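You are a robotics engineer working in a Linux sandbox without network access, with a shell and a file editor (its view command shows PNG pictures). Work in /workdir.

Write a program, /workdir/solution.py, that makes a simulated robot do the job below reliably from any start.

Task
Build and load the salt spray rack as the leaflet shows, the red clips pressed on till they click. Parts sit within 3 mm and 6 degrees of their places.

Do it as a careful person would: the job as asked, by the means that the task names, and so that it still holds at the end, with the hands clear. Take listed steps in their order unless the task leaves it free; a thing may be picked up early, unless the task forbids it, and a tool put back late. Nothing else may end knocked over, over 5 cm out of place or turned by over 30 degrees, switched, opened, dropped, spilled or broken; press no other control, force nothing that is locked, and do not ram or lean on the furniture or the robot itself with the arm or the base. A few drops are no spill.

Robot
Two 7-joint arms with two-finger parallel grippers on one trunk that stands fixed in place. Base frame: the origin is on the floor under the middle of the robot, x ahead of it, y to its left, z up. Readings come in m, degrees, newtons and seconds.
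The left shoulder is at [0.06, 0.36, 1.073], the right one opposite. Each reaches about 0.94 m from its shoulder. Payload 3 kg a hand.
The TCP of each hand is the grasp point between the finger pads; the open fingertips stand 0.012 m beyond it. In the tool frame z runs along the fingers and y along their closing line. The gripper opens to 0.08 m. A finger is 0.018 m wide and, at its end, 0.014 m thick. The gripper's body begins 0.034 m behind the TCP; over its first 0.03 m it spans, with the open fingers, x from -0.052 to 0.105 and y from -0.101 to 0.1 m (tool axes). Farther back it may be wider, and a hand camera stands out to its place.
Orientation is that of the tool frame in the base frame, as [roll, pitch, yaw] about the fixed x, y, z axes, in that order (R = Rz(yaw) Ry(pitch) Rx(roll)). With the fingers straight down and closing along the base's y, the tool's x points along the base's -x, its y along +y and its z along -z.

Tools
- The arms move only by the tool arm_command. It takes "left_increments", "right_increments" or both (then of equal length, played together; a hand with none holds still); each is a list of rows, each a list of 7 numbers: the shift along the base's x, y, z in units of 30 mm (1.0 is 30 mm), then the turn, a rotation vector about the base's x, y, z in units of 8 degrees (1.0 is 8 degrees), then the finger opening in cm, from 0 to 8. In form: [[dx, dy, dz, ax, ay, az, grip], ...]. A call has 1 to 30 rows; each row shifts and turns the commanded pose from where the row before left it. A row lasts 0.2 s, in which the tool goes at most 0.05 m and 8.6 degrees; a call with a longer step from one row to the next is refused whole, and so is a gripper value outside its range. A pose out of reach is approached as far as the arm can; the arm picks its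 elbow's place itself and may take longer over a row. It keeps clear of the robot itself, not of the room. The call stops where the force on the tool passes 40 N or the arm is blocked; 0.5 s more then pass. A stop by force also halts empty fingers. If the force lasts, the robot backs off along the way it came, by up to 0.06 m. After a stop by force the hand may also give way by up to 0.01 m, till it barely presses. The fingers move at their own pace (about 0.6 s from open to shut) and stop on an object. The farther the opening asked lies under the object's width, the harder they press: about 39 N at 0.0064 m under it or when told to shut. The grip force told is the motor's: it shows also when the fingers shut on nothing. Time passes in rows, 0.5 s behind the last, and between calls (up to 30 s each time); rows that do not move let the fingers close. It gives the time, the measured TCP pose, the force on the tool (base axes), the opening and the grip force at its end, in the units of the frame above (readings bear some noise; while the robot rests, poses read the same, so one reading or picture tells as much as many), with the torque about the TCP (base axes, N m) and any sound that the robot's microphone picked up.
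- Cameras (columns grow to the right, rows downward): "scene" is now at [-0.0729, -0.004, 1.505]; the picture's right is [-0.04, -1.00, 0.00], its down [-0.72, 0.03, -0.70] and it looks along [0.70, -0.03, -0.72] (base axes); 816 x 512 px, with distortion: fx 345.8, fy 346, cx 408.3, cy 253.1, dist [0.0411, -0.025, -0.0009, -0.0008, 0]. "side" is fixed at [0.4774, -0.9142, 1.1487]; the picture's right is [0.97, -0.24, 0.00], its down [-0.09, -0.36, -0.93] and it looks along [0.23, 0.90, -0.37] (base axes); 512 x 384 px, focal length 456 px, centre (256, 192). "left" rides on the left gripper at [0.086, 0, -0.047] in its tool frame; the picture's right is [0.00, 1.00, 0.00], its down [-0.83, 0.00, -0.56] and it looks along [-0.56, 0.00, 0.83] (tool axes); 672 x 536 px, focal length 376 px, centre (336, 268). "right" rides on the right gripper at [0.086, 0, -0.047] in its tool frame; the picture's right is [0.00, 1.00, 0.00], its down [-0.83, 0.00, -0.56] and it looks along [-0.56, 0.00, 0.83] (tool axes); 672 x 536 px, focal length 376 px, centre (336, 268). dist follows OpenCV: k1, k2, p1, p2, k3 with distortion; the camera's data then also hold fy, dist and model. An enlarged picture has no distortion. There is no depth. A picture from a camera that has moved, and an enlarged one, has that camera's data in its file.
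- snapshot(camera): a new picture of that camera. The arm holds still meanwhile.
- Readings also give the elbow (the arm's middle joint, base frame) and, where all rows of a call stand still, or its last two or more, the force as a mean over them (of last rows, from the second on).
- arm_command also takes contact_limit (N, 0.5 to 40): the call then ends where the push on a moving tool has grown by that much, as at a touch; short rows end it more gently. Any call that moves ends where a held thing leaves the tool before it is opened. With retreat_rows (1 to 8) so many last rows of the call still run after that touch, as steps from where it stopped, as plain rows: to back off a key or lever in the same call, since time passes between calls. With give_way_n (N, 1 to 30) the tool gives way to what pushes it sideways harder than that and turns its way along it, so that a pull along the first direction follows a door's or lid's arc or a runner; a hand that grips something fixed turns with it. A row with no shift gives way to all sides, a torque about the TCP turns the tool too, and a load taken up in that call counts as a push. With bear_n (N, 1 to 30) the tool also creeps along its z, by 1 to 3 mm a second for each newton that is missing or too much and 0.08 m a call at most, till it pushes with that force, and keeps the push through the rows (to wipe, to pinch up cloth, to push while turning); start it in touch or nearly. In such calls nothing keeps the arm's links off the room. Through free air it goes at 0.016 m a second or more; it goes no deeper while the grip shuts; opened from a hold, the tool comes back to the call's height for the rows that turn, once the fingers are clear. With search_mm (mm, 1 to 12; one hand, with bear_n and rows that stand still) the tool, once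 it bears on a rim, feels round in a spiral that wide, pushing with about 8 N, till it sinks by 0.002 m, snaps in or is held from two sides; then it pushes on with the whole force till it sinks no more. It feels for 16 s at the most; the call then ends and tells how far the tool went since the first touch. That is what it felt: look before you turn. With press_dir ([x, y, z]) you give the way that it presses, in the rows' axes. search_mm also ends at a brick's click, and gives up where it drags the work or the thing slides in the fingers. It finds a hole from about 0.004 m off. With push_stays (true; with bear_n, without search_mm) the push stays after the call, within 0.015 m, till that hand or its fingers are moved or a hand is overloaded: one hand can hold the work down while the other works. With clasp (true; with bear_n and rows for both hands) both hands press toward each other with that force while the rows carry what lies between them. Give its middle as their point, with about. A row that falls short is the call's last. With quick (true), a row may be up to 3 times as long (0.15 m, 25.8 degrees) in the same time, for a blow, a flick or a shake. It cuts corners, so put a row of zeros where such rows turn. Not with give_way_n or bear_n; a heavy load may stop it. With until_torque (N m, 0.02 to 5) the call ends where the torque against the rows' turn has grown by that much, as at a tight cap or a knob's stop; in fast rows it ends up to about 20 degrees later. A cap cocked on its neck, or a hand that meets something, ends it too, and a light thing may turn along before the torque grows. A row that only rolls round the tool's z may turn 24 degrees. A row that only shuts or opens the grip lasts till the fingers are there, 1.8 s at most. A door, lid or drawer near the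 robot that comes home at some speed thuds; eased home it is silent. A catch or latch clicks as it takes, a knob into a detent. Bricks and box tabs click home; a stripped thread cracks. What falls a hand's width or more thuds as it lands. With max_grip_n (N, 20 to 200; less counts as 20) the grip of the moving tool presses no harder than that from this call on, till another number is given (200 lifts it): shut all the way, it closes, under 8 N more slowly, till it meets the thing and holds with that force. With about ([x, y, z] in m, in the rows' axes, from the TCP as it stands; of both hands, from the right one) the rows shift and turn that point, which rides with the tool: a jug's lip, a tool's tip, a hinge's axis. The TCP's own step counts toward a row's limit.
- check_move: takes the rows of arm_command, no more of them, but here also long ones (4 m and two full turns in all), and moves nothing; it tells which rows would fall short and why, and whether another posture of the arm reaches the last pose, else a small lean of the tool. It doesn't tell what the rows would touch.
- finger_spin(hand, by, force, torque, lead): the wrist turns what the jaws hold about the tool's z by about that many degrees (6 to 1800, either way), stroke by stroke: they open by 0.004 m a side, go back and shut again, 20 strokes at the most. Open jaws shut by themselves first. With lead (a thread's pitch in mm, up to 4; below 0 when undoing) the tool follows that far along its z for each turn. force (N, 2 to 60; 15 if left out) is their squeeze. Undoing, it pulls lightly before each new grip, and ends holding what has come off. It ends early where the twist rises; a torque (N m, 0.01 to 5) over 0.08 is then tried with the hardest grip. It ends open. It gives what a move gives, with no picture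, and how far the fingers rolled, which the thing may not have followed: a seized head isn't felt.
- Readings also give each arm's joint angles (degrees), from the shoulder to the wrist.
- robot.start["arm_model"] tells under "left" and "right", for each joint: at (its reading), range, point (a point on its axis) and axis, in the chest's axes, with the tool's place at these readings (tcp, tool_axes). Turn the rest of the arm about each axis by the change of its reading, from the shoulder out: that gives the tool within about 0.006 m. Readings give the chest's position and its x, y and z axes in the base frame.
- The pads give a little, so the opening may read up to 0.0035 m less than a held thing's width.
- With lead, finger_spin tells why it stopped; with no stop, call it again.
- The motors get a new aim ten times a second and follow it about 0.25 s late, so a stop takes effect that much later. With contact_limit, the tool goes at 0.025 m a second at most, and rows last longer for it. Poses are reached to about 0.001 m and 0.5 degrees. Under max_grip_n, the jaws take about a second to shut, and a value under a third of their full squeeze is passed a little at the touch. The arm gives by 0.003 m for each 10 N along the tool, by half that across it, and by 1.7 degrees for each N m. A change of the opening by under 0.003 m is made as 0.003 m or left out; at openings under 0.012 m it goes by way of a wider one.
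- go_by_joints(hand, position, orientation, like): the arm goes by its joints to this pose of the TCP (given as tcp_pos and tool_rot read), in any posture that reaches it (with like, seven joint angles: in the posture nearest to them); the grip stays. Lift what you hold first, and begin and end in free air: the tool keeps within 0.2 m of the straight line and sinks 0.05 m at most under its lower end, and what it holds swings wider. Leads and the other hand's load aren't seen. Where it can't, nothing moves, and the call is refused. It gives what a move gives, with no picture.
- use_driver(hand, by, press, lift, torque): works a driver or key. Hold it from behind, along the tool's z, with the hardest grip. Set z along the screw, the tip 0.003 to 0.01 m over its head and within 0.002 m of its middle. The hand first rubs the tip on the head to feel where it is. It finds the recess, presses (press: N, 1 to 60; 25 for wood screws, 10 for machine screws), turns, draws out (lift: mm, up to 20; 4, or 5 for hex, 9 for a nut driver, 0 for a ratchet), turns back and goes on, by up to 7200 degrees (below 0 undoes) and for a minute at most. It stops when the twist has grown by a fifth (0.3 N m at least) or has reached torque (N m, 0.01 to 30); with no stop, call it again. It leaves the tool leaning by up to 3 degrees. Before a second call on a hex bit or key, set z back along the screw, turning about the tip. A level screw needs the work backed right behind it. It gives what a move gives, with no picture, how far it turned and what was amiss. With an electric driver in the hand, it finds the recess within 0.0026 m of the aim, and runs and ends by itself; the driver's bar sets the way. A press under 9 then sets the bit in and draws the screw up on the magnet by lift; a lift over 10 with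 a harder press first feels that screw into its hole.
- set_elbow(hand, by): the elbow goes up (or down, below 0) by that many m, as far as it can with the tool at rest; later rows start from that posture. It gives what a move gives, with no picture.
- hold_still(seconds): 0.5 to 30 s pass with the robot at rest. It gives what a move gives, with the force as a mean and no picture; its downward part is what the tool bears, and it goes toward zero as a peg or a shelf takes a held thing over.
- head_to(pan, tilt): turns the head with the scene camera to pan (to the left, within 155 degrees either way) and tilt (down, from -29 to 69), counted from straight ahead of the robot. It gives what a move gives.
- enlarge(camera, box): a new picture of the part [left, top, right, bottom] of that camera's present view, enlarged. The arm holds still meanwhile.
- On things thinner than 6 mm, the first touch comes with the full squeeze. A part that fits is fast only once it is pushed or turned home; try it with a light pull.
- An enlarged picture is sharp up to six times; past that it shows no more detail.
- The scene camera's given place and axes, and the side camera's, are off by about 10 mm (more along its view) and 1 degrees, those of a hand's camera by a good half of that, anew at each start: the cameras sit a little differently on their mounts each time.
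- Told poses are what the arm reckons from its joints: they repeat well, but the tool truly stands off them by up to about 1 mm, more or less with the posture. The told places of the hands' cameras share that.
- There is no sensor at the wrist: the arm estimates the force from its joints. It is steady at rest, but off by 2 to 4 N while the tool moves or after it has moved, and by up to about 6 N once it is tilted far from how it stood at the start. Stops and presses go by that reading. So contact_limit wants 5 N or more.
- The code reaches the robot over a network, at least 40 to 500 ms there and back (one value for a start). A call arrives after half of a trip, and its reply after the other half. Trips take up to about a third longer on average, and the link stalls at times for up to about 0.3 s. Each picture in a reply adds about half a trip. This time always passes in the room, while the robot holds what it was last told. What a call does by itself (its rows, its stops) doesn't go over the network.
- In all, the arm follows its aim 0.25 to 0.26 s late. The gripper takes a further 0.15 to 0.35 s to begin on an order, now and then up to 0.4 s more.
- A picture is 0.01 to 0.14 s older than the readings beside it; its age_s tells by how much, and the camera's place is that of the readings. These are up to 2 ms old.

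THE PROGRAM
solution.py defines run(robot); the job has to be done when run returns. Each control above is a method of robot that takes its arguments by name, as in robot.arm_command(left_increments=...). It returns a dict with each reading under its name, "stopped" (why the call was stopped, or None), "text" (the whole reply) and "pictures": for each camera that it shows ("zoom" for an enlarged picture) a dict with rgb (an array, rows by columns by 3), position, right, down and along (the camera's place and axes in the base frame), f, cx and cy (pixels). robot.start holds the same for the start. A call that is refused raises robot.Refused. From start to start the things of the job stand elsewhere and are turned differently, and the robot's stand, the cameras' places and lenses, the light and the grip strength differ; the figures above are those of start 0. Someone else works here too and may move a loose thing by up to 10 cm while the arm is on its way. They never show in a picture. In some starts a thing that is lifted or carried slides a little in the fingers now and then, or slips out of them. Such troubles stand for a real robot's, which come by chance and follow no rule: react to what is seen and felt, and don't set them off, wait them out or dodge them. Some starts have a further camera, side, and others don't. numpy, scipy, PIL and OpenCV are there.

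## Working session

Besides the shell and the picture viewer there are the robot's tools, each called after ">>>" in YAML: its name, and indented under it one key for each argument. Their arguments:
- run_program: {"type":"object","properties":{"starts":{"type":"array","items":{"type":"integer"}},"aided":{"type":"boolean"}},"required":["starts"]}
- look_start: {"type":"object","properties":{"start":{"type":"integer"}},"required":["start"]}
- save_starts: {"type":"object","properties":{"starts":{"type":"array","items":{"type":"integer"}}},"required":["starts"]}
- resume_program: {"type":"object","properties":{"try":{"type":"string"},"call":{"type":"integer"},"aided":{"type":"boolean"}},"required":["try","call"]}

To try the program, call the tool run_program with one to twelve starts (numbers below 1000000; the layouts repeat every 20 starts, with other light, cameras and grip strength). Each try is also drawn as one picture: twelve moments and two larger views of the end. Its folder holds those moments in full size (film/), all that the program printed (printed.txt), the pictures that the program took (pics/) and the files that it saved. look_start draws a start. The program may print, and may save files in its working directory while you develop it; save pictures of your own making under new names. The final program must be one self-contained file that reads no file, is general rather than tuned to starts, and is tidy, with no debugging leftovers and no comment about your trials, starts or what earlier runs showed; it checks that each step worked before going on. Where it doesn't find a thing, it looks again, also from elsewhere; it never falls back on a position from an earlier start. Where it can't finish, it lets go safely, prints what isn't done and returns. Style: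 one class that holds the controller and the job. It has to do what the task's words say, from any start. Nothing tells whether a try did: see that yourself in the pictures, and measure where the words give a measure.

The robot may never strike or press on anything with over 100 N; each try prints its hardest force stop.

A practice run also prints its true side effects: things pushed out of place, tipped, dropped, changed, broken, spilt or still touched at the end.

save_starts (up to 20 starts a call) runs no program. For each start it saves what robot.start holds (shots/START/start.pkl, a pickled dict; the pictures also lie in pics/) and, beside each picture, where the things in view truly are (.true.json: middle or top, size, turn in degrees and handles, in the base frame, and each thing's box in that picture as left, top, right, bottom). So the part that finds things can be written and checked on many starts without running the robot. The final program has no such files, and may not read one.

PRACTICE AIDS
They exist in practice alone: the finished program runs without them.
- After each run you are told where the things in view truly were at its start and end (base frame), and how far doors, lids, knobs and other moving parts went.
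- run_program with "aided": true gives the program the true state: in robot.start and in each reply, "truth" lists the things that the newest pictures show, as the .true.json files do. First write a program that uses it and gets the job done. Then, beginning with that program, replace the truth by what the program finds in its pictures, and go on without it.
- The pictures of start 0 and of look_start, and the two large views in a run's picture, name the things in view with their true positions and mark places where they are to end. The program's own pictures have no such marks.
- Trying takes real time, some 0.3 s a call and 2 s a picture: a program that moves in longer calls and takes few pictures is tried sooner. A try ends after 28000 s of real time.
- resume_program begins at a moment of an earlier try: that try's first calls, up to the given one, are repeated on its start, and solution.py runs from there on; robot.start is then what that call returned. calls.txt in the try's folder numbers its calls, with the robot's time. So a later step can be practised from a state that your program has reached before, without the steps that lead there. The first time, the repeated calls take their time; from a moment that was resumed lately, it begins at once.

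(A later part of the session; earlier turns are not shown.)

>>> run_program:
  starts: [238,239,240,241,242,243,244,245,246,247]

```text
start 238: the program ran to its end; ended at 1169 s after 454 calls; force stops 0; side effects: none; picture: runs/058_start238/film.png
truly, at the start (base frame, m): rack cheek middle [0.695, 0.25, 0.785], turned -90.0 degrees; hanger bar middle [0.787, 0.147, 0.764], turned 101.0 degrees; rack cheek middle [0.695, 0.185, 0.785], turned -90.0 degrees; hanger bar middle [0.898, 0.139, 0.751], turned 90.0 degrees; zinc sample bolt middle [0.852, -0.505, 0.766], turned -22.0 degrees; zinc sample bolt middle [0.688, -0.491, 0.766], turned -2.0 degrees; passivated sample bolt middle [0.631, -0.268, 0.774], turned 37.0 degrees; passivated sample bolt middle [0.767, -0.232, 0.759], turned -180.0 degrees; oxide sample bolt middle [0.725, -0.322, 0.774], turned -29.0 degrees; oxide sample bolt middle [0.851, -0.418, 0.774], turned 46.0 degrees; fog collector middle [0.785, -0.29, 0.778], turned -90.0 degrees; fog funnel middle [0.937, -0.308, 0.771], turned 27.0 degrees; reference panel middle [0.785, -0.428, 0.783], turned -90.0 degrees; locking clip middle [0.789, 0.315, 0.748], turned -127.0 degrees; locking clip middle [0.621, 0.065, 0.754], turned 180.0 degrees; frame board middle [0.76, 0.165, 0.751], turned -90.0 degrees
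truly, at the end (base frame, m): rack cheek middle [0.818, -0.015, 0.791], turned 90.0 degrees; hanger bar middle [0.792, -0.101, 0.822], turned 90.0 degrees; rack cheek middle [0.818, -0.185, 0.791], turned -90.0 degrees; hanger bar middle [0.844, -0.1, 0.822], turned 90.0 degrees; zinc sample bolt middle [0.792, -0.051, 0.81], turned 29.0 degrees; zinc sample bolt middle [0.844, -0.05, 0.81], turned 150.0 degrees; passivated sample bolt middle [0.845, -0.1, 0.81], turned -150.0 degrees; passivated sample bolt middle [0.792, -0.101, 0.81], turned 152.0 degrees; oxide sample bolt middle [0.844, -0.15, 0.81], turned -150.0 degrees; oxide sample bolt middle [0.792, -0.151, 0.81], turned 149.0 degrees; fog collector middle [0.73, -0.03, 0.784], turned 45.0 degrees; fog funnel middle [0.73, -0.03, 0.81], turned 47.0 degrees; reference panel middle [0.735, -0.155, 0.79], turned -90.0 degrees; locking clip middle [0.818, -0.015, 0.83], turned 90.0 degrees; locking clip middle [0.818, -0.185, 0.83], turned 90.0 degrees
All parts are in place.

start 239: the program ran to its end; ended at 814 s after 339 calls; force stops 0; side effects: none; picture: runs/058_start239/film.png
truly, at the start (base frame, m): rack cheek middle [0.619, 0.404, 0.785], turned -87.0 degrees; hanger bar middle [0.734, 0.326, 0.764], turned -87.0 degrees; rack cheek middle [0.623, 0.339, 0.785], turned -87.0 degrees; hanger bar middle [0.825, 0.349, 0.751], turned -87.0 degrees; zinc sample bolt middle [0.87, -0.182, 0.766], turned 1.0 degrees; zinc sample bolt middle [0.676, -0.353, 0.766], turned 56.0 degrees; passivated sample bolt middle [0.626, -0.12, 0.774], turned -28.0 degrees; passivated sample bolt middle [0.669, -0.118, 0.774], turned 14.0 degrees; oxide sample bolt middle [0.704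, -0.263, 0.774], turned -26.0 degrees; oxide sample bolt middle [0.538, 0.018, 0.766], turned 143.0 degrees; fog collector middle [0.735, -0.14, 0.778], turned -90.0 degrees; fog funnel middle [0.796, -0.264, 0.779], turned 141.0 degrees; reference panel middle [0.735, -0.278, 0.783], turned -90.0 degrees; locking clip middle [0.691, 0.49, 0.748], turned -121.0 degrees; locking clip middle [0.578, 0.097, 0.748], turned -110.0 degrees; specimen board middle [0.7, -0.21, 0.756], turned -90.0 degrees
truly, at the end (base frame, m): rack cheek middle [0.769, -0.036, 0.791], turned -90.0 degrees; hanger bar middle [0.794, 0.049, 0.822], turned -90.0 degrees; rack cheek middle [0.768, 0.134, 0.791], turned 90.0 degrees; hanger bar middle [0.743, 0.049, 0.822], turned -90.0 degrees; zinc sample bolt middle [0.743, 0.099, 0.81], turned 30.0 degrees; zinc sample bolt middle [0.794, 0.098, 0.81], turned 31.0 degrees; passivated sample bolt middle [0.794, 0.049, 0.81], turned 90.0 degrees; passivated sample bolt middle [0.743, 0.05, 0.81], turned 90.0 degrees; oxide sample bolt middle [0.794, -0.001, 0.81], turned 30.0 degrees; oxide sample bolt middle [0.743, 0.0, 0.81], turned 30.0 degrees; fog collector middle [0.68, 0.118, 0.784], turned 45.0 degrees; fog funnel middle [0.68, 0.118, 0.81], turned -45.0 degrees; reference panel middle [0.686, -0.006, 0.79], turned -90.0 degrees; locking clip middle [0.769, -0.036, 0.83], turned 90.0 degrees; locking clip middle [0.768, 0.134, 0.83], turned 90.0 degrees; frame board middle [0.69, 0.323, 0.751], turned -87.0 degrees
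All parts are in place.

start 240: the program ran to its end; ended at 841 s after 355 calls; force stops 0; side effects: none; picture: runs/058_start240/film.png
truly, at the start (base frame, m): rack cheek middle [0.638, 0.307, 0.785], turned -96.0 degrees; hanger bar middle [0.738, 0.211, 0.764], turned -96.0 degrees; rack cheek middle [0.631, 0.243, 0.785], turned -96.0 degrees; hanger bar middle [0.796, 0.204, 0.764], turned -96.0 degrees; zinc sample bolt middle [0.768, -0.295, 0.774], turned -30.0 degrees; zinc sample bolt middle [0.614, -0.454, 0.748], turned -28.0 degrees; passivated sample bolt middle [0.622, -0.22, 0.774], turned -70.0 degrees; passivated sample bolt middle [0.712, -0.19, 0.766], turned -168.0 degrees; oxide sample bolt middle [0.666, -0.277, 0.774], turned -150.0 degrees; oxide sample bolt middle [0.863, -0.39, 0.766], turned 131.0 degrees; fog collector middle [0.735, -0.24, 0.778], turned -90.0 degrees; fog funnel middle [0.579, -0.4, 0.779], turned 87.0 degrees; reference panel middle [0.735, -0.378, 0.783], turned -90.0 degrees; locking clip middle [0.888, 0.232, 0.748], turned 79.0 degrees; locking clip middle [0.663, 0.131, 0.756], turned -5.0 degrees; frame board middle [0.694, 0.216, 0.751], turned -96.0 degrees
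truly, at the end (base frame, m): rack cheek middle [0.768, 0.035, 0.791], turned -90.0 degrees; hanger bar middle [0.743, -0.049, 0.822], turned -90.0 degrees; rack cheek middle [0.769, -0.135, 0.791], turned -90.0 degrees; hanger bar middle [0.794, -0.051, 0.822], turned -90.0 degrees; zinc sample bolt middle [0.795, -0.001, 0.81], turned -150.0 degrees; zinc sample bolt middle [0.743, 0.0, 0.81], turned 150.0 degrees; passivated sample bolt middle [0.795, -0.052, 0.81], turned -30.0 degrees; passivated sample bolt middle [0.742, -0.05, 0.81], turned -150.0 degrees; oxide sample bolt middle [0.794, -0.101, 0.81], turned 90.0 degrees; oxide sample bolt middle [0.742, -0.1, 0.81], turned -90.0 degrees; fog collector middle [0.681, 0.02, 0.784], turned -31.0 degrees; fog funnel middle [0.681, 0.021, 0.811], turned -40.0 degrees; reference panel middle [0.686, -0.105, 0.79], turned 90.0 degrees; locking clip middle [0.768, 0.035, 0.83], turned 90.0 degrees; locking clip middle [0.769, -0.135, 0.83], turned -90.0 degrees; specimen board middle [0.7, -0.31, 0.756], turned -90.0 degrees
All parts are in place.

start 241: the program ran to its end; ended at 823 s after 360 calls; force stops 0; side effects: none; picture: runs/058_start241/film.png
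truly, at the start (base frame, m): rack cheek middle [0.695, 0.272, 0.785], turned -95.0 degrees; hanger bar middle [0.797, 0.178, 0.764], turned -95.0 degrees; rack cheek middle [0.689, 0.207, 0.785], turned -95.0 degrees; hanger bar middle [0.927, 0.231, 0.746], turned 109.0 degrees; zinc sample bolt middle [0.919, -0.424, 0.766], turned 91.0 degrees; zinc sample bolt middle [0.727, -0.469, 0.774], turned -15.0 degrees; passivated sample bolt middle [0.693, -0.244, 0.766], turned 44.0 degrees; passivated sample bolt middle [0.715, -0.29, 0.774], turned -90.0 degrees; oxide sample bolt middle [0.696, -0.365, 0.774], turned 5.0 degrees; oxide sample bolt middle [0.827, -0.443, 0.774], turned 20.0 degrees; fog collector middle [0.785, -0.29, 0.778], turned -90.0 degrees; fog funnel middle [0.905, -0.347, 0.757], turned -20.0 degrees; reference panel middle [0.785, -0.428, 0.783], turned -90.0 degrees; locking clip middle [0.659, 0.337, 0.748], turned -85.0 degrees; locking clip middle [0.629, 0.004, 0.748], turned 132.0 degrees; specimen board middle [0.75, -0.36, 0.756], turned -90.0 degrees
truly, at the end (base frame, m): rack cheek middle [0.818, -0.015, 0.791], turned -90.0 degrees; hanger bar middle [0.792, -0.1, 0.822], turned -90.0 degrees; rack cheek middle [0.818, -0.185, 0.791], turned -90.0 degrees; hanger bar middle [0.844, -0.1, 0.822], turned -90.0 degrees; zinc sample bolt middle [0.793, -0.05, 0.81], turned 89.0 degrees; zinc sample bolt middle [0.845, -0.051, 0.81], turned 149.0 degrees; passivated sample bolt middle [0.792, -0.1, 0.81], turned 150.0 degrees; passivated sample bolt middle [0.844, -0.1, 0.81], turned 90.0 degrees; oxide sample bolt middle [0.792, -0.149, 0.81], turned -150.0 degrees; oxide sample bolt middle [0.843, -0.151, 0.81], turned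 90.0 degrees; fog collector middle [0.73, -0.03, 0.784], turned 45.0 degrees; fog funnel middle [0.73, -0.03, 0.81], turned 45.0 degrees; reference panel middle [0.735, -0.155, 0.79], turned -90.0 degrees; locking clip middle [0.818, -0.185, 0.83], turned -91.0 degrees; locking clip middle [0.818, -0.015, 0.83], turned -90.0 degrees
All parts are in place.

start 242: the program ran to its end; ended at 850 s after 358 calls; force stops 0; side effects: none; picture: runs/058_start242/film.png
truly, at the start (base frame, m): rack cheek middle [0.697, 0.305, 0.785], turned -88.0 degrees; hanger bar middle [0.805, 0.254, 0.764], turned -97.0 degrees; rack cheek middle [0.699, 0.24, 0.785], turned -88.0 degrees; hanger bar middle [0.868, 0.226, 0.764], turned -88.0 degrees; zinc sample bolt middle [0.584, -0.323, 0.766], turned 166.0 degrees; zinc sample bolt middle [0.686, -0.45, 0.766], turned -126.0 degrees; passivated sample bolt middle [0.671, -0.172, 0.748], turned 64.0 degrees; passivated sample bolt middle [0.725, -0.208, 0.774], turned 89.0 degrees; oxide sample bolt middle [0.74, -0.313, 0.774], turned -104.0 degrees; oxide sample bolt middle [0.629, -0.297, 0.774], turned 68.0 degrees; fog collector middle [0.785, -0.24, 0.778], turned -90.0 degrees; fog funnel middle [0.919, -0.331, 0.771], turned -154.0 degrees; reference panel middle [0.785, -0.378, 0.783], turned -90.0 degrees; locking clip middle [0.606, 0.198, 0.748], turned -2.0 degrees; locking clip middle [0.62, 0.071, 0.748], turned -39.0 degrees; frame board middle [0.765, 0.222, 0.751], turned -88.0 degrees
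truly, at the end (base frame, m): rack cheek middle [0.818, 0.035, 0.791], turned 90.0 degrees; hanger bar middle [0.792, -0.05, 0.822], turned -90.0 degrees; rack cheek middle [0.818, -0.135, 0.791], turned -90.0 degrees; hanger bar middle [0.844, -0.05, 0.822], turned 90.0 degrees; zinc sample bolt middle [0.844, 0.001, 0.81], turned 149.0 degrees; zinc sample bolt middle [0.792, -0.001, 0.81], turned -148.0 degrees; passivated sample bolt middle [0.792, -0.051, 0.81], turned -32.0 degrees; passivated sample bolt middle [0.845, -0.05, 0.81], turned 90.0 degrees; oxide sample bolt middle [0.844, -0.1, 0.81], turned 150.0 degrees; oxide sample bolt middle [0.792, -0.101, 0.81], turned 150.0 degrees; fog collector middle [0.73, 0.02, 0.784], turned 30.0 degrees; fog funnel middle [0.73, 0.02, 0.811], turned -128.0 degrees; reference panel middle [0.735, -0.105, 0.79], turned -90.0 degrees; locking clip middle [0.818, -0.135, 0.83], turned 90.0 degrees; locking clip middle [0.818, 0.035, 0.83], turned 90.0 degrees
All parts are in place.

start 243: the program ran to its end; ended at 1092 s after 465 calls; force stops 0; side effects: none; picture: runs/058_start243/film.png
truly, at the start (base frame, m): rack cheek middle [0.669, 0.388, 0.785], turned -95.0 degrees; hanger bar middle [0.748, 0.299, 0.763], turned -103.0 degrees; rack cheek middle [0.663, 0.323, 0.785], turned -95.0 degrees; hanger bar middle [0.872, 0.346, 0.752], turned 72.0 degrees; zinc sample bolt middle [0.623, -0.307, 0.774], turned -55.0 degrees; zinc sample bolt middle [0.645, -0.385, 0.766], turned -21.0 degrees; passivated sample bolt middle [0.628, -0.212, 0.774], turned 20.0 degrees; passivated sample bolt middle [0.664, -0.153, 0.774], turned 4.0 degrees; oxide sample bolt middle [0.664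, -0.251, 0.774], turned -88.0 degrees; oxide sample bolt middle [0.862, -0.279, 0.748], turned -58.0 degrees; fog collector middle [0.732, -0.178, 0.778], turned -88.0 degrees; fog funnel middle [0.824, -0.226, 0.779], turned 31.0 degrees; reference panel middle [0.737, -0.316, 0.783], turned -88.0 degrees; locking clip middle [0.652, 0.264, 0.763], turned -95.0 degrees; locking clip middle [0.599, 0.18, 0.748], turned 81.0 degrees; frame board middle [0.726, 0.297, 0.751], turned -95.0 degrees
truly, at the end (base frame, m): rack cheek middle [0.768, 0.085, 0.791], turned -90.0 degrees; hanger bar middle [0.794, 0.0, 0.822], turned -90.0 degrees; rack cheek middle [0.768, -0.085, 0.791], turned -90.0 degrees; hanger bar middle [0.742, 0.0, 0.822], turned -90.0 degrees; zinc sample bolt middle [0.742, 0.051, 0.81], turned 30.0 degrees; zinc sample bolt middle [0.794, 0.05, 0.81], turned 30.0 degrees; passivated sample bolt middle [0.743, 0.0, 0.81], turned -150.0 degrees; passivated sample bolt middle [0.795, -0.001, 0.81], turned 150.0 degrees; oxide sample bolt middle [0.794, -0.05, 0.81], turned -90.0 degrees; oxide sample bolt middle [0.742, -0.051, 0.81], turned -151.0 degrees; fog collector middle [0.68, 0.07, 0.784], turned -131.0 degrees; fog funnel middle [0.68, 0.07, 0.81], turned 139.0 degrees; reference panel middle [0.686, -0.055, 0.79], turned -90.0 degrees; locking clip middle [0.768, -0.085, 0.83], turned 90.0 degrees; locking clip middle [0.768, 0.085, 0.83], turned -90.0 degrees
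All parts are in place.

start 244: the program ran to its end; ended at 786 s after 350 calls; force stops 0; side effects: none; picture: runs/058_start244/film.png
truly, at the start (base frame, m): rack cheek middle [0.631, 0.29, 0.785], turned -98.0 degrees; hanger bar middle [0.728, 0.19, 0.764], turned -98.0 degrees; rack cheek middle [0.622, 0.226, 0.785], turned -98.0 degrees; hanger bar middle [0.785, 0.182, 0.764], turned -98.0 degrees; zinc sample bolt middle [0.89, -0.312, 0.766], turned 45.0 degrees; zinc sample bolt middle [0.659, -0.496, 0.766], turned 158.0 degrees; passivated sample bolt middle [0.603, -0.27, 0.774], turned 52.0 degrees; passivated sample bolt middle [0.665, -0.29, 0.774], turned -90.0 degrees; oxide sample bolt middle [0.721, -0.324, 0.774], turned -53.0 degrees; oxide sample bolt middle [0.579, -0.508, 0.766], turned 15.0 degrees; fog collector middle [0.729, -0.256, 0.778], turned 80.0 degrees; fog funnel middle [0.735, -0.558, 0.771], turned -131.0 degrees; reference panel middle [0.735, -0.428, 0.783], turned -90.0 degrees; locking clip middle [0.878, 0.159, 0.748], turned 165.0 degrees; locking clip middle [0.592, 0.01, 0.748], turned 99.0 degrees; specimen board middle [0.7, -0.36, 0.756], turned -90.0 degrees
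truly, at the end (base frame, m): rack cheek middle [0.768, -0.015, 0.791], turned -90.0 degrees; hanger bar middle [0.794, -0.101, 0.822], turned -90.0 degrees; rack cheek middle [0.768, -0.185, 0.791], turned -90.0 degrees; hanger bar middle [0.742, -0.1, 0.822], turned -90.0 degrees; zinc sample bolt middle [0.742, -0.05, 0.81], turned -32.0 degrees; zinc sample bolt middle [0.794, -0.05, 0.81], turned -90.0 degrees; passivated sample bolt middle [0.794, -0.1, 0.81], turned 90.0 degrees; passivated sample bolt middle [0.742, -0.1, 0.81], turned -90.0 degrees; oxide sample bolt middle [0.742, -0.151, 0.81], turned -150.0 degrees; oxide sample bolt middle [0.793, -0.151, 0.81], turned 90.0 degrees; fog collector middle [0.679, -0.03, 0.784], turned 35.0 degrees; fog funnel middle [0.679, -0.03, 0.81], turned -115.0 degrees; reference panel middle [0.685, -0.155, 0.79], turned -90.0 degrees; locking clip middle [0.768, -0.015, 0.83], turned 90.0 degrees; locking clip middle [0.768, -0.185, 0.83], turned -90.0 degrees; specimen board middle [0.7, -0.36, 0.756], turned -90.0 degrees
All parts are in place.

start 245: the program ran to its end; ended at 939 s after 376 calls; force stops 0; side effects: none; picture: runs/058_start245/film.png
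truly, at the start (base frame, m): rack cheek middle [0.623, 0.34, 0.785], turned -88.0 degrees; hanger bar middle [0.736, 0.259, 0.764], turned -88.0 degrees; rack cheek middle [0.625, 0.275, 0.785], turned -88.0 degrees; hanger bar middle [0.825, 0.248, 0.759], turned 74.0 degrees; zinc sample bolt middle [0.859, -0.341, 0.766], turned -55.0 degrees; zinc sample bolt middle [0.69, -0.344, 0.774], turned -173.0 degrees; passivated sample bolt middle [0.586, -0.124, 0.766], turned -176.0 degrees; passivated sample bolt middle [0.665, -0.19, 0.774], turned -90.0 degrees; oxide sample bolt middle [0.709, -0.212, 0.774], turned -29.0 degrees; oxide sample bolt middle [0.894, -0.208, 0.766], turned -98.0 degrees; fog collector middle [0.729, -0.121, 0.77], turned 21.0 degrees; fog funnel middle [0.593, -0.414, 0.771], turned -54.0 degrees; reference panel middle [0.735, -0.328, 0.783], turned -90.0 degrees; locking clip middle [0.689, 0.413, 0.748], turned 108.0 degrees; locking clip middle [0.55, 0.01, 0.748], turned -21.0 degrees; frame board middle [0.691, 0.258, 0.751], turned -88.0 degrees
truly, at the end (base frame, m): rack cheek middle [0.768, -0.085, 0.791], turned 90.0 degrees; hanger bar middle [0.742, -0.001, 0.822], turned -90.0 degrees; rack cheek middle [0.768, 0.085, 0.791], turned 90.0 degrees; hanger bar middle [0.794, 0.0, 0.822], turned -90.0 degrees; zinc sample bolt middle [0.742, 0.049, 0.81], turned 31.0 degrees; zinc sample bolt middle [0.794, 0.05, 0.81], turned 89.0 degrees; passivated sample bolt middle [0.794, 0.0, 0.81], turned 91.0 degrees; passivated sample bolt middle [0.742, -0.001, 0.81], turned 150.0 degrees; oxide sample bolt middle [0.795, -0.05, 0.81], turned 30.0 degrees; oxide sample bolt middle [0.743, -0.052, 0.81], turned 31.0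 degrees; fog collector middle [0.68, 0.07, 0.784], turned -101.0 degrees; fog funnel middle [0.68, 0.069, 0.811], turned -171.0 degrees; reference panel middle [0.686, -0.055, 0.79], turned 90.0 degrees; locking clip middle [0.768, 0.085, 0.83], turned 90.0 degrees; locking clip middle [0.768, -0.085, 0.83], turned 90.0 degrees
All parts are in place.

start 246: the program ran to its end; ended at 733 s after 325 calls; force stops 0; side effects: none; picture: runs/058_start246/film.png
truly, at the start (base frame, m): rack cheek middle [0.695, 0.35, 0.785], turned -90.0 degrees; hanger bar middle [0.805, 0.265, 0.764], turned -90.0 degrees; rack cheek middle [0.695, 0.285, 0.785], turned -90.0 degrees; hanger bar middle [0.905, 0.219, 0.753], turned -53.0 degrees; zinc sample bolt middle [0.679, -0.382, 0.766], turned -117.0 degrees; zinc sample bolt middle [0.69, -0.313, 0.774], turned -29.0 degrees; passivated sample bolt middle [0.64, -0.161, 0.774], turned -132.0 degrees; passivated sample bolt middle [0.788, -0.203, 0.774], turned 10.0 degrees; oxide sample bolt middle [0.707, -0.229, 0.774], turned 41.0 degrees; oxide sample bolt middle [0.628, -0.402, 0.766], turned 164.0 degrees; fog collector middle [0.757, -0.159, 0.778], turned 100.0 degrees; fog funnel middle [0.845, -0.322, 0.779], turned -177.0 degrees; reference panel middle [0.785, -0.328, 0.783], turned -90.0 degrees; locking clip middle [0.741, 0.423, 0.748], turned 68.0 degrees; locking clip middle [0.692, 0.132, 0.75], turned -91.0 degrees; frame board middle [0.76, 0.265, 0.751], turned -90.0 degrees
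truly, at the end (base frame, m): rack cheek middle [0.818, -0.085, 0.791], turned 90.0 degrees; hanger bar middle [0.844, 0.0, 0.822], turned 90.0 degrees; rack cheek middle [0.818, 0.085, 0.791], turned -90.0 degrees; hanger bar middle [0.792, -0.001, 0.822], turned -90.0 degrees; zinc sample bolt middle [0.845, 0.049, 0.81], turned 90.0 degrees; zinc sample bolt middle [0.792, 0.049, 0.81], turned 30.0 degrees; passivated sample bolt middle [0.845, 0.0, 0.81], turned -90.0 degrees; passivated sample bolt middle [0.792, -0.001, 0.81], turned -30.0 degrees; oxide sample bolt middle [0.844, -0.051, 0.81], turned 90.0 degrees; oxide sample bolt middle [0.791, -0.051, 0.81], turned -151.0 degrees; fog collector middle [0.73, 0.069, 0.784], turned 73.0 degrees; fog funnel middle [0.73, 0.069, 0.811], turned -147.0 degrees; reference panel middle [0.736, -0.055, 0.79], turned -90.0 degrees; locking clip middle [0.818, -0.085, 0.83], turned -90.0 degrees; locking clip middle [0.818, 0.085, 0.83], turned 90.0 degrees
All parts are in place.

start 247: the program ran to its end; ended at 774 s after 330 calls; force stops 0; side effects: none; picture: runs/058_start247/film.png
truly, at the start (base frame, m): rack cheek middle [0.645, 0.35, 0.785], turned -90.0 degrees; hanger bar middle [0.755, 0.265, 0.764], turned -90.0 degrees; rack cheek middle [0.645, 0.285, 0.785], turned -90.0 degrees; hanger bar middle [0.864, 0.327, 0.746], turned -89.0 degrees; zinc sample bolt middle [0.777, -0.315, 0.774], turned 167.0 degrees; zinc sample bolt middle [0.681, -0.351, 0.774], turned -161.0 degrees; passivated sample bolt middle [0.562, -0.122, 0.766], turned 140.0 degrees; passivated sample bolt middle [0.665, -0.19, 0.774], turned -90.0 degrees; oxide sample bolt middle [0.729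, -0.251, 0.774], turned 160.0 degrees; oxide sample bolt middle [0.698, -0.458, 0.766], turned 111.0 degrees; fog collector middle [0.735, -0.19, 0.778], turned -90.0 degrees; fog funnel middle [0.879, -0.327, 0.771], turned 148.0 degrees; reference panel middle [0.735, -0.328, 0.783], turned -90.0 degrees; locking clip middle [0.656, 0.399, 0.75], turned 90.0 degrees; locking clip middle [0.562, 0.108, 0.748], turned -165.0 degrees; frame board middle [0.71, 0.265, 0.751], turned -90.0 degrees
truly, at the end (base frame, m): rack cheek middle [0.768, -0.085, 0.791], turned -90.0 degrees; hanger bar middle [0.794, 0.0, 0.822], turned -90.0 degrees; rack cheek middle [0.768, 0.085, 0.791], turned 90.0 degrees; hanger bar middle [0.742, 0.0, 0.822], turned -90.0 degrees; zinc sample bolt middle [0.742, 0.049, 0.81], turned -90.0 degrees; zinc sample bolt middle [0.795, 0.05, 0.81], turned 90.0 degrees; passivated sample bolt middle [0.742, 0.0, 0.81], turned 30.0 degrees; passivated sample bolt middle [0.794, -0.001, 0.81], turned 150.0 degrees; oxide sample bolt middle [0.794, -0.05, 0.81], turned -150.0 degrees; oxide sample bolt middle [0.741, -0.05, 0.81], turned 30.0 degrees; fog collector middle [0.68, 0.07, 0.784], turned -16.0 degrees; fog funnel middle [0.68, 0.07, 0.811], turned -171.0 degrees; reference panel middle [0.685, -0.055, 0.79], turned -90.0 degrees; locking clip middle [0.768, 0.085, 0.83], turned 90.0 degrees; locking clip middle [0.768, -0.085, 0.83], turned 90.0 degrees
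All parts are in place.
```

View /workdir/runs/058_start243/film.png

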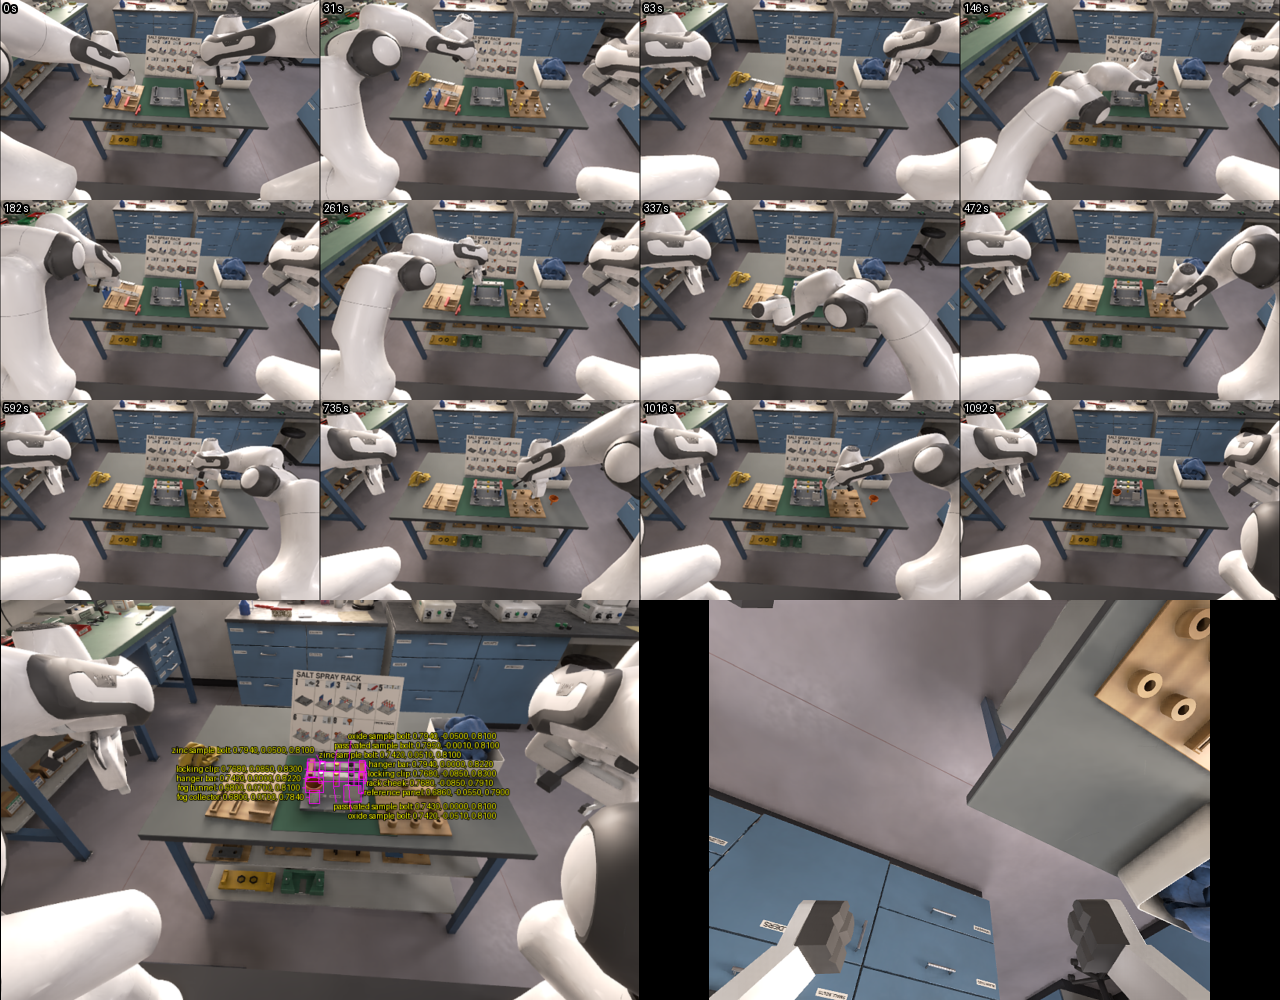

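```bash
cd /workdir; ls runs/058_start243 runs/058_start243/pics | head -20; head -5 runs/058_start243/calls.txt; awk '{$1="";$2="";$3="";print}' runs/058_start243/calls.txt | sort | uniq -c; cat runs/058_start243/printed.txt; for d in runs/057_start*; do echo $d left_tool=$(grep -c "left the tool" $d/log.txt) slid=$(grep -c "slid in" $d/log.txt) drags=$(grep -c "^DRAG" $d/log.txt) thud=$(grep -c "thud" $d/log.txt) refused=$(grep -c REFUSED $d/log.txt); done
```

```text
runs/058_start243:
calls.txt
film
film.png
pics
printed.txt
solution.py

runs/058_start243/pics:
000_left.json
000_left.png
000_right.json
000_right.png
000_scene.json
000_scene.png
000_side.json
000_side.png
001_zoom.json
001_zoom.png
009_zoom.json
1 0.2 s enlarge
2 4.0 s arm_command
3 5.1 s arm_command
4 7.7 s go_by_joints
5 12.1 s arm_command
    329    arm_command
    126    enlarge
     10    go_by_joints
All parts are in place.
runs/057_start228 left_tool=0 slid=0 drags=0 thud=0 refused=0
runs/057_start229 left_tool=1 slid=1 drags=0 thud=0 refused=0
runs/057_start230 left_tool=0 slid=0 drags=1 thud=0 refused=0
runs/057_start231 left_tool=1 slid=0 drags=6 thud=0 refused=0
runs/057_start232 left_tool=2 slid=1 drags=0 thud=0 refused=0
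runs/057_start233 left_tool=0 slid=0 drags=3 thud=0 refused=0
runs/057_start234 left_tool=0 slid=0 drags=2 thud=0 refused=0
runs/057_start235 left_tool=0 slid=0 drags=0 thud=0 refused=0
runs/057_start236 left_tool=0 slid=0 drags=3 thud=0 refused=0
runs/057_start237 left_tool=0 slid=0 drags=0 thud=0 refused=0
```

```bash
cd /workdir && cmp solution.py tmp/final_v19.py && echo "same as the tested file" && python -m py_compile solution.py && echo compiles && wc -l solution.py && grep -nE "open\(|pickle|imread|np\.load|truth|imwrite" solution.py; grep -nE "^class |^def " solution.py | head -60; ls -d runs/058_* && for d in runs/058_*; do echo "== $d"; tail -n 4 $d/printed.txt; done
```

```text
same as the tested file
compiles
2261 solution.py
29:def pose(at=(0, 0, 0), axes=np.eye(3)):
36:def turn(axis, degrees):
42:def inverse(a):
47:def carry(a, points):
54:def nudged(a, step):
59:def between(a, b):
65:def norm(v):
69:def unit(v):
77:def box(x, y, z):
83:def lathe(profile, sides=32, at=(0, 0)):
90:def outline(corners, facing):
96:def convex_piece(corners):
110:def depth_outside(pieces, points, reach):
119:def edge_points(lines, pieces, step):
134:def shape(solids, lines=(), step=2):
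149:def assembly(things, frame):
163:def lowest(form, where):
167:def distance(form, a, b):
172:def middle_of(thing):
176:def gaps(points, things, reach):
189:def hidden(points, eye, things, grow):
213:def socket(length, width, depth, wall, lead, where):
223:def flat_rectangle(x, y, z):
227:def at_mm(x, y, z):
257:def upright_slab(section, thickness):
304:def finger_poses(opening):
312:def make_lens(grey):
318:def corrected(view):
324:def make_view(picture, lens):
338:def project(view, points):
345:def in_frame(view, pixels, border=3):
349:def sample(image, pixels):
354:def pick(image, pixels):
361:def seen_edges(view, form, where, others=()):
380:def find_edges(view, seen, reach):
397:def edge_terms(view, seen, found, where, blur):
411:def errors(shift, spin):
416:def fit(views, form, start, reach, others=(), slack=None, about=None):
445:def tally(views, form, where, others):
458:def support(views, form, where, others=()):
464:def merit(views, form, where, others):
471:def adjust(views, things, reaches, pad_views=()):
513:def told_mount(views):
522:def pad_view(views):
545:def make_arm(model, chest):
553:def forward(arm, joints):
566:def solve_arm(arm, tools):
593:def lean_and_twist(tools):
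601:def tool_pose(at, lean, twist):
612:def height_map(things, bench):
629:def widened(heights, mm):
637:def ground(heights, points):
642:def headroom(heights, points):
647:def sparse(points, spacing):
657:def finger_points(openings):
662:def wrist_points(arm, joints):
684:def tint(view, colour):
696:def cover(view, things, grow):
706:def wipe_out(views, things):
715:def only(view, colour):
runs/058_start238
runs/058_start239
runs/058_start240
runs/058_start241
runs/058_start242
runs/058_start243
runs/058_start244
runs/058_start245
runs/058_start246
runs/058_start247
== runs/058_start238
All parts are in place.
== runs/058_start239
All parts are in place.
== runs/058_start240
All parts are in place.
== runs/058_start241
All parts are in place.
== runs/058_start242
All parts are in place.
== runs/058_start243
All parts are in place.
== runs/058_start244
All parts are in place.
== runs/058_start245
All parts are in place.
== runs/058_start246
All parts are in place.
== runs/058_start247
All parts are in place.
```

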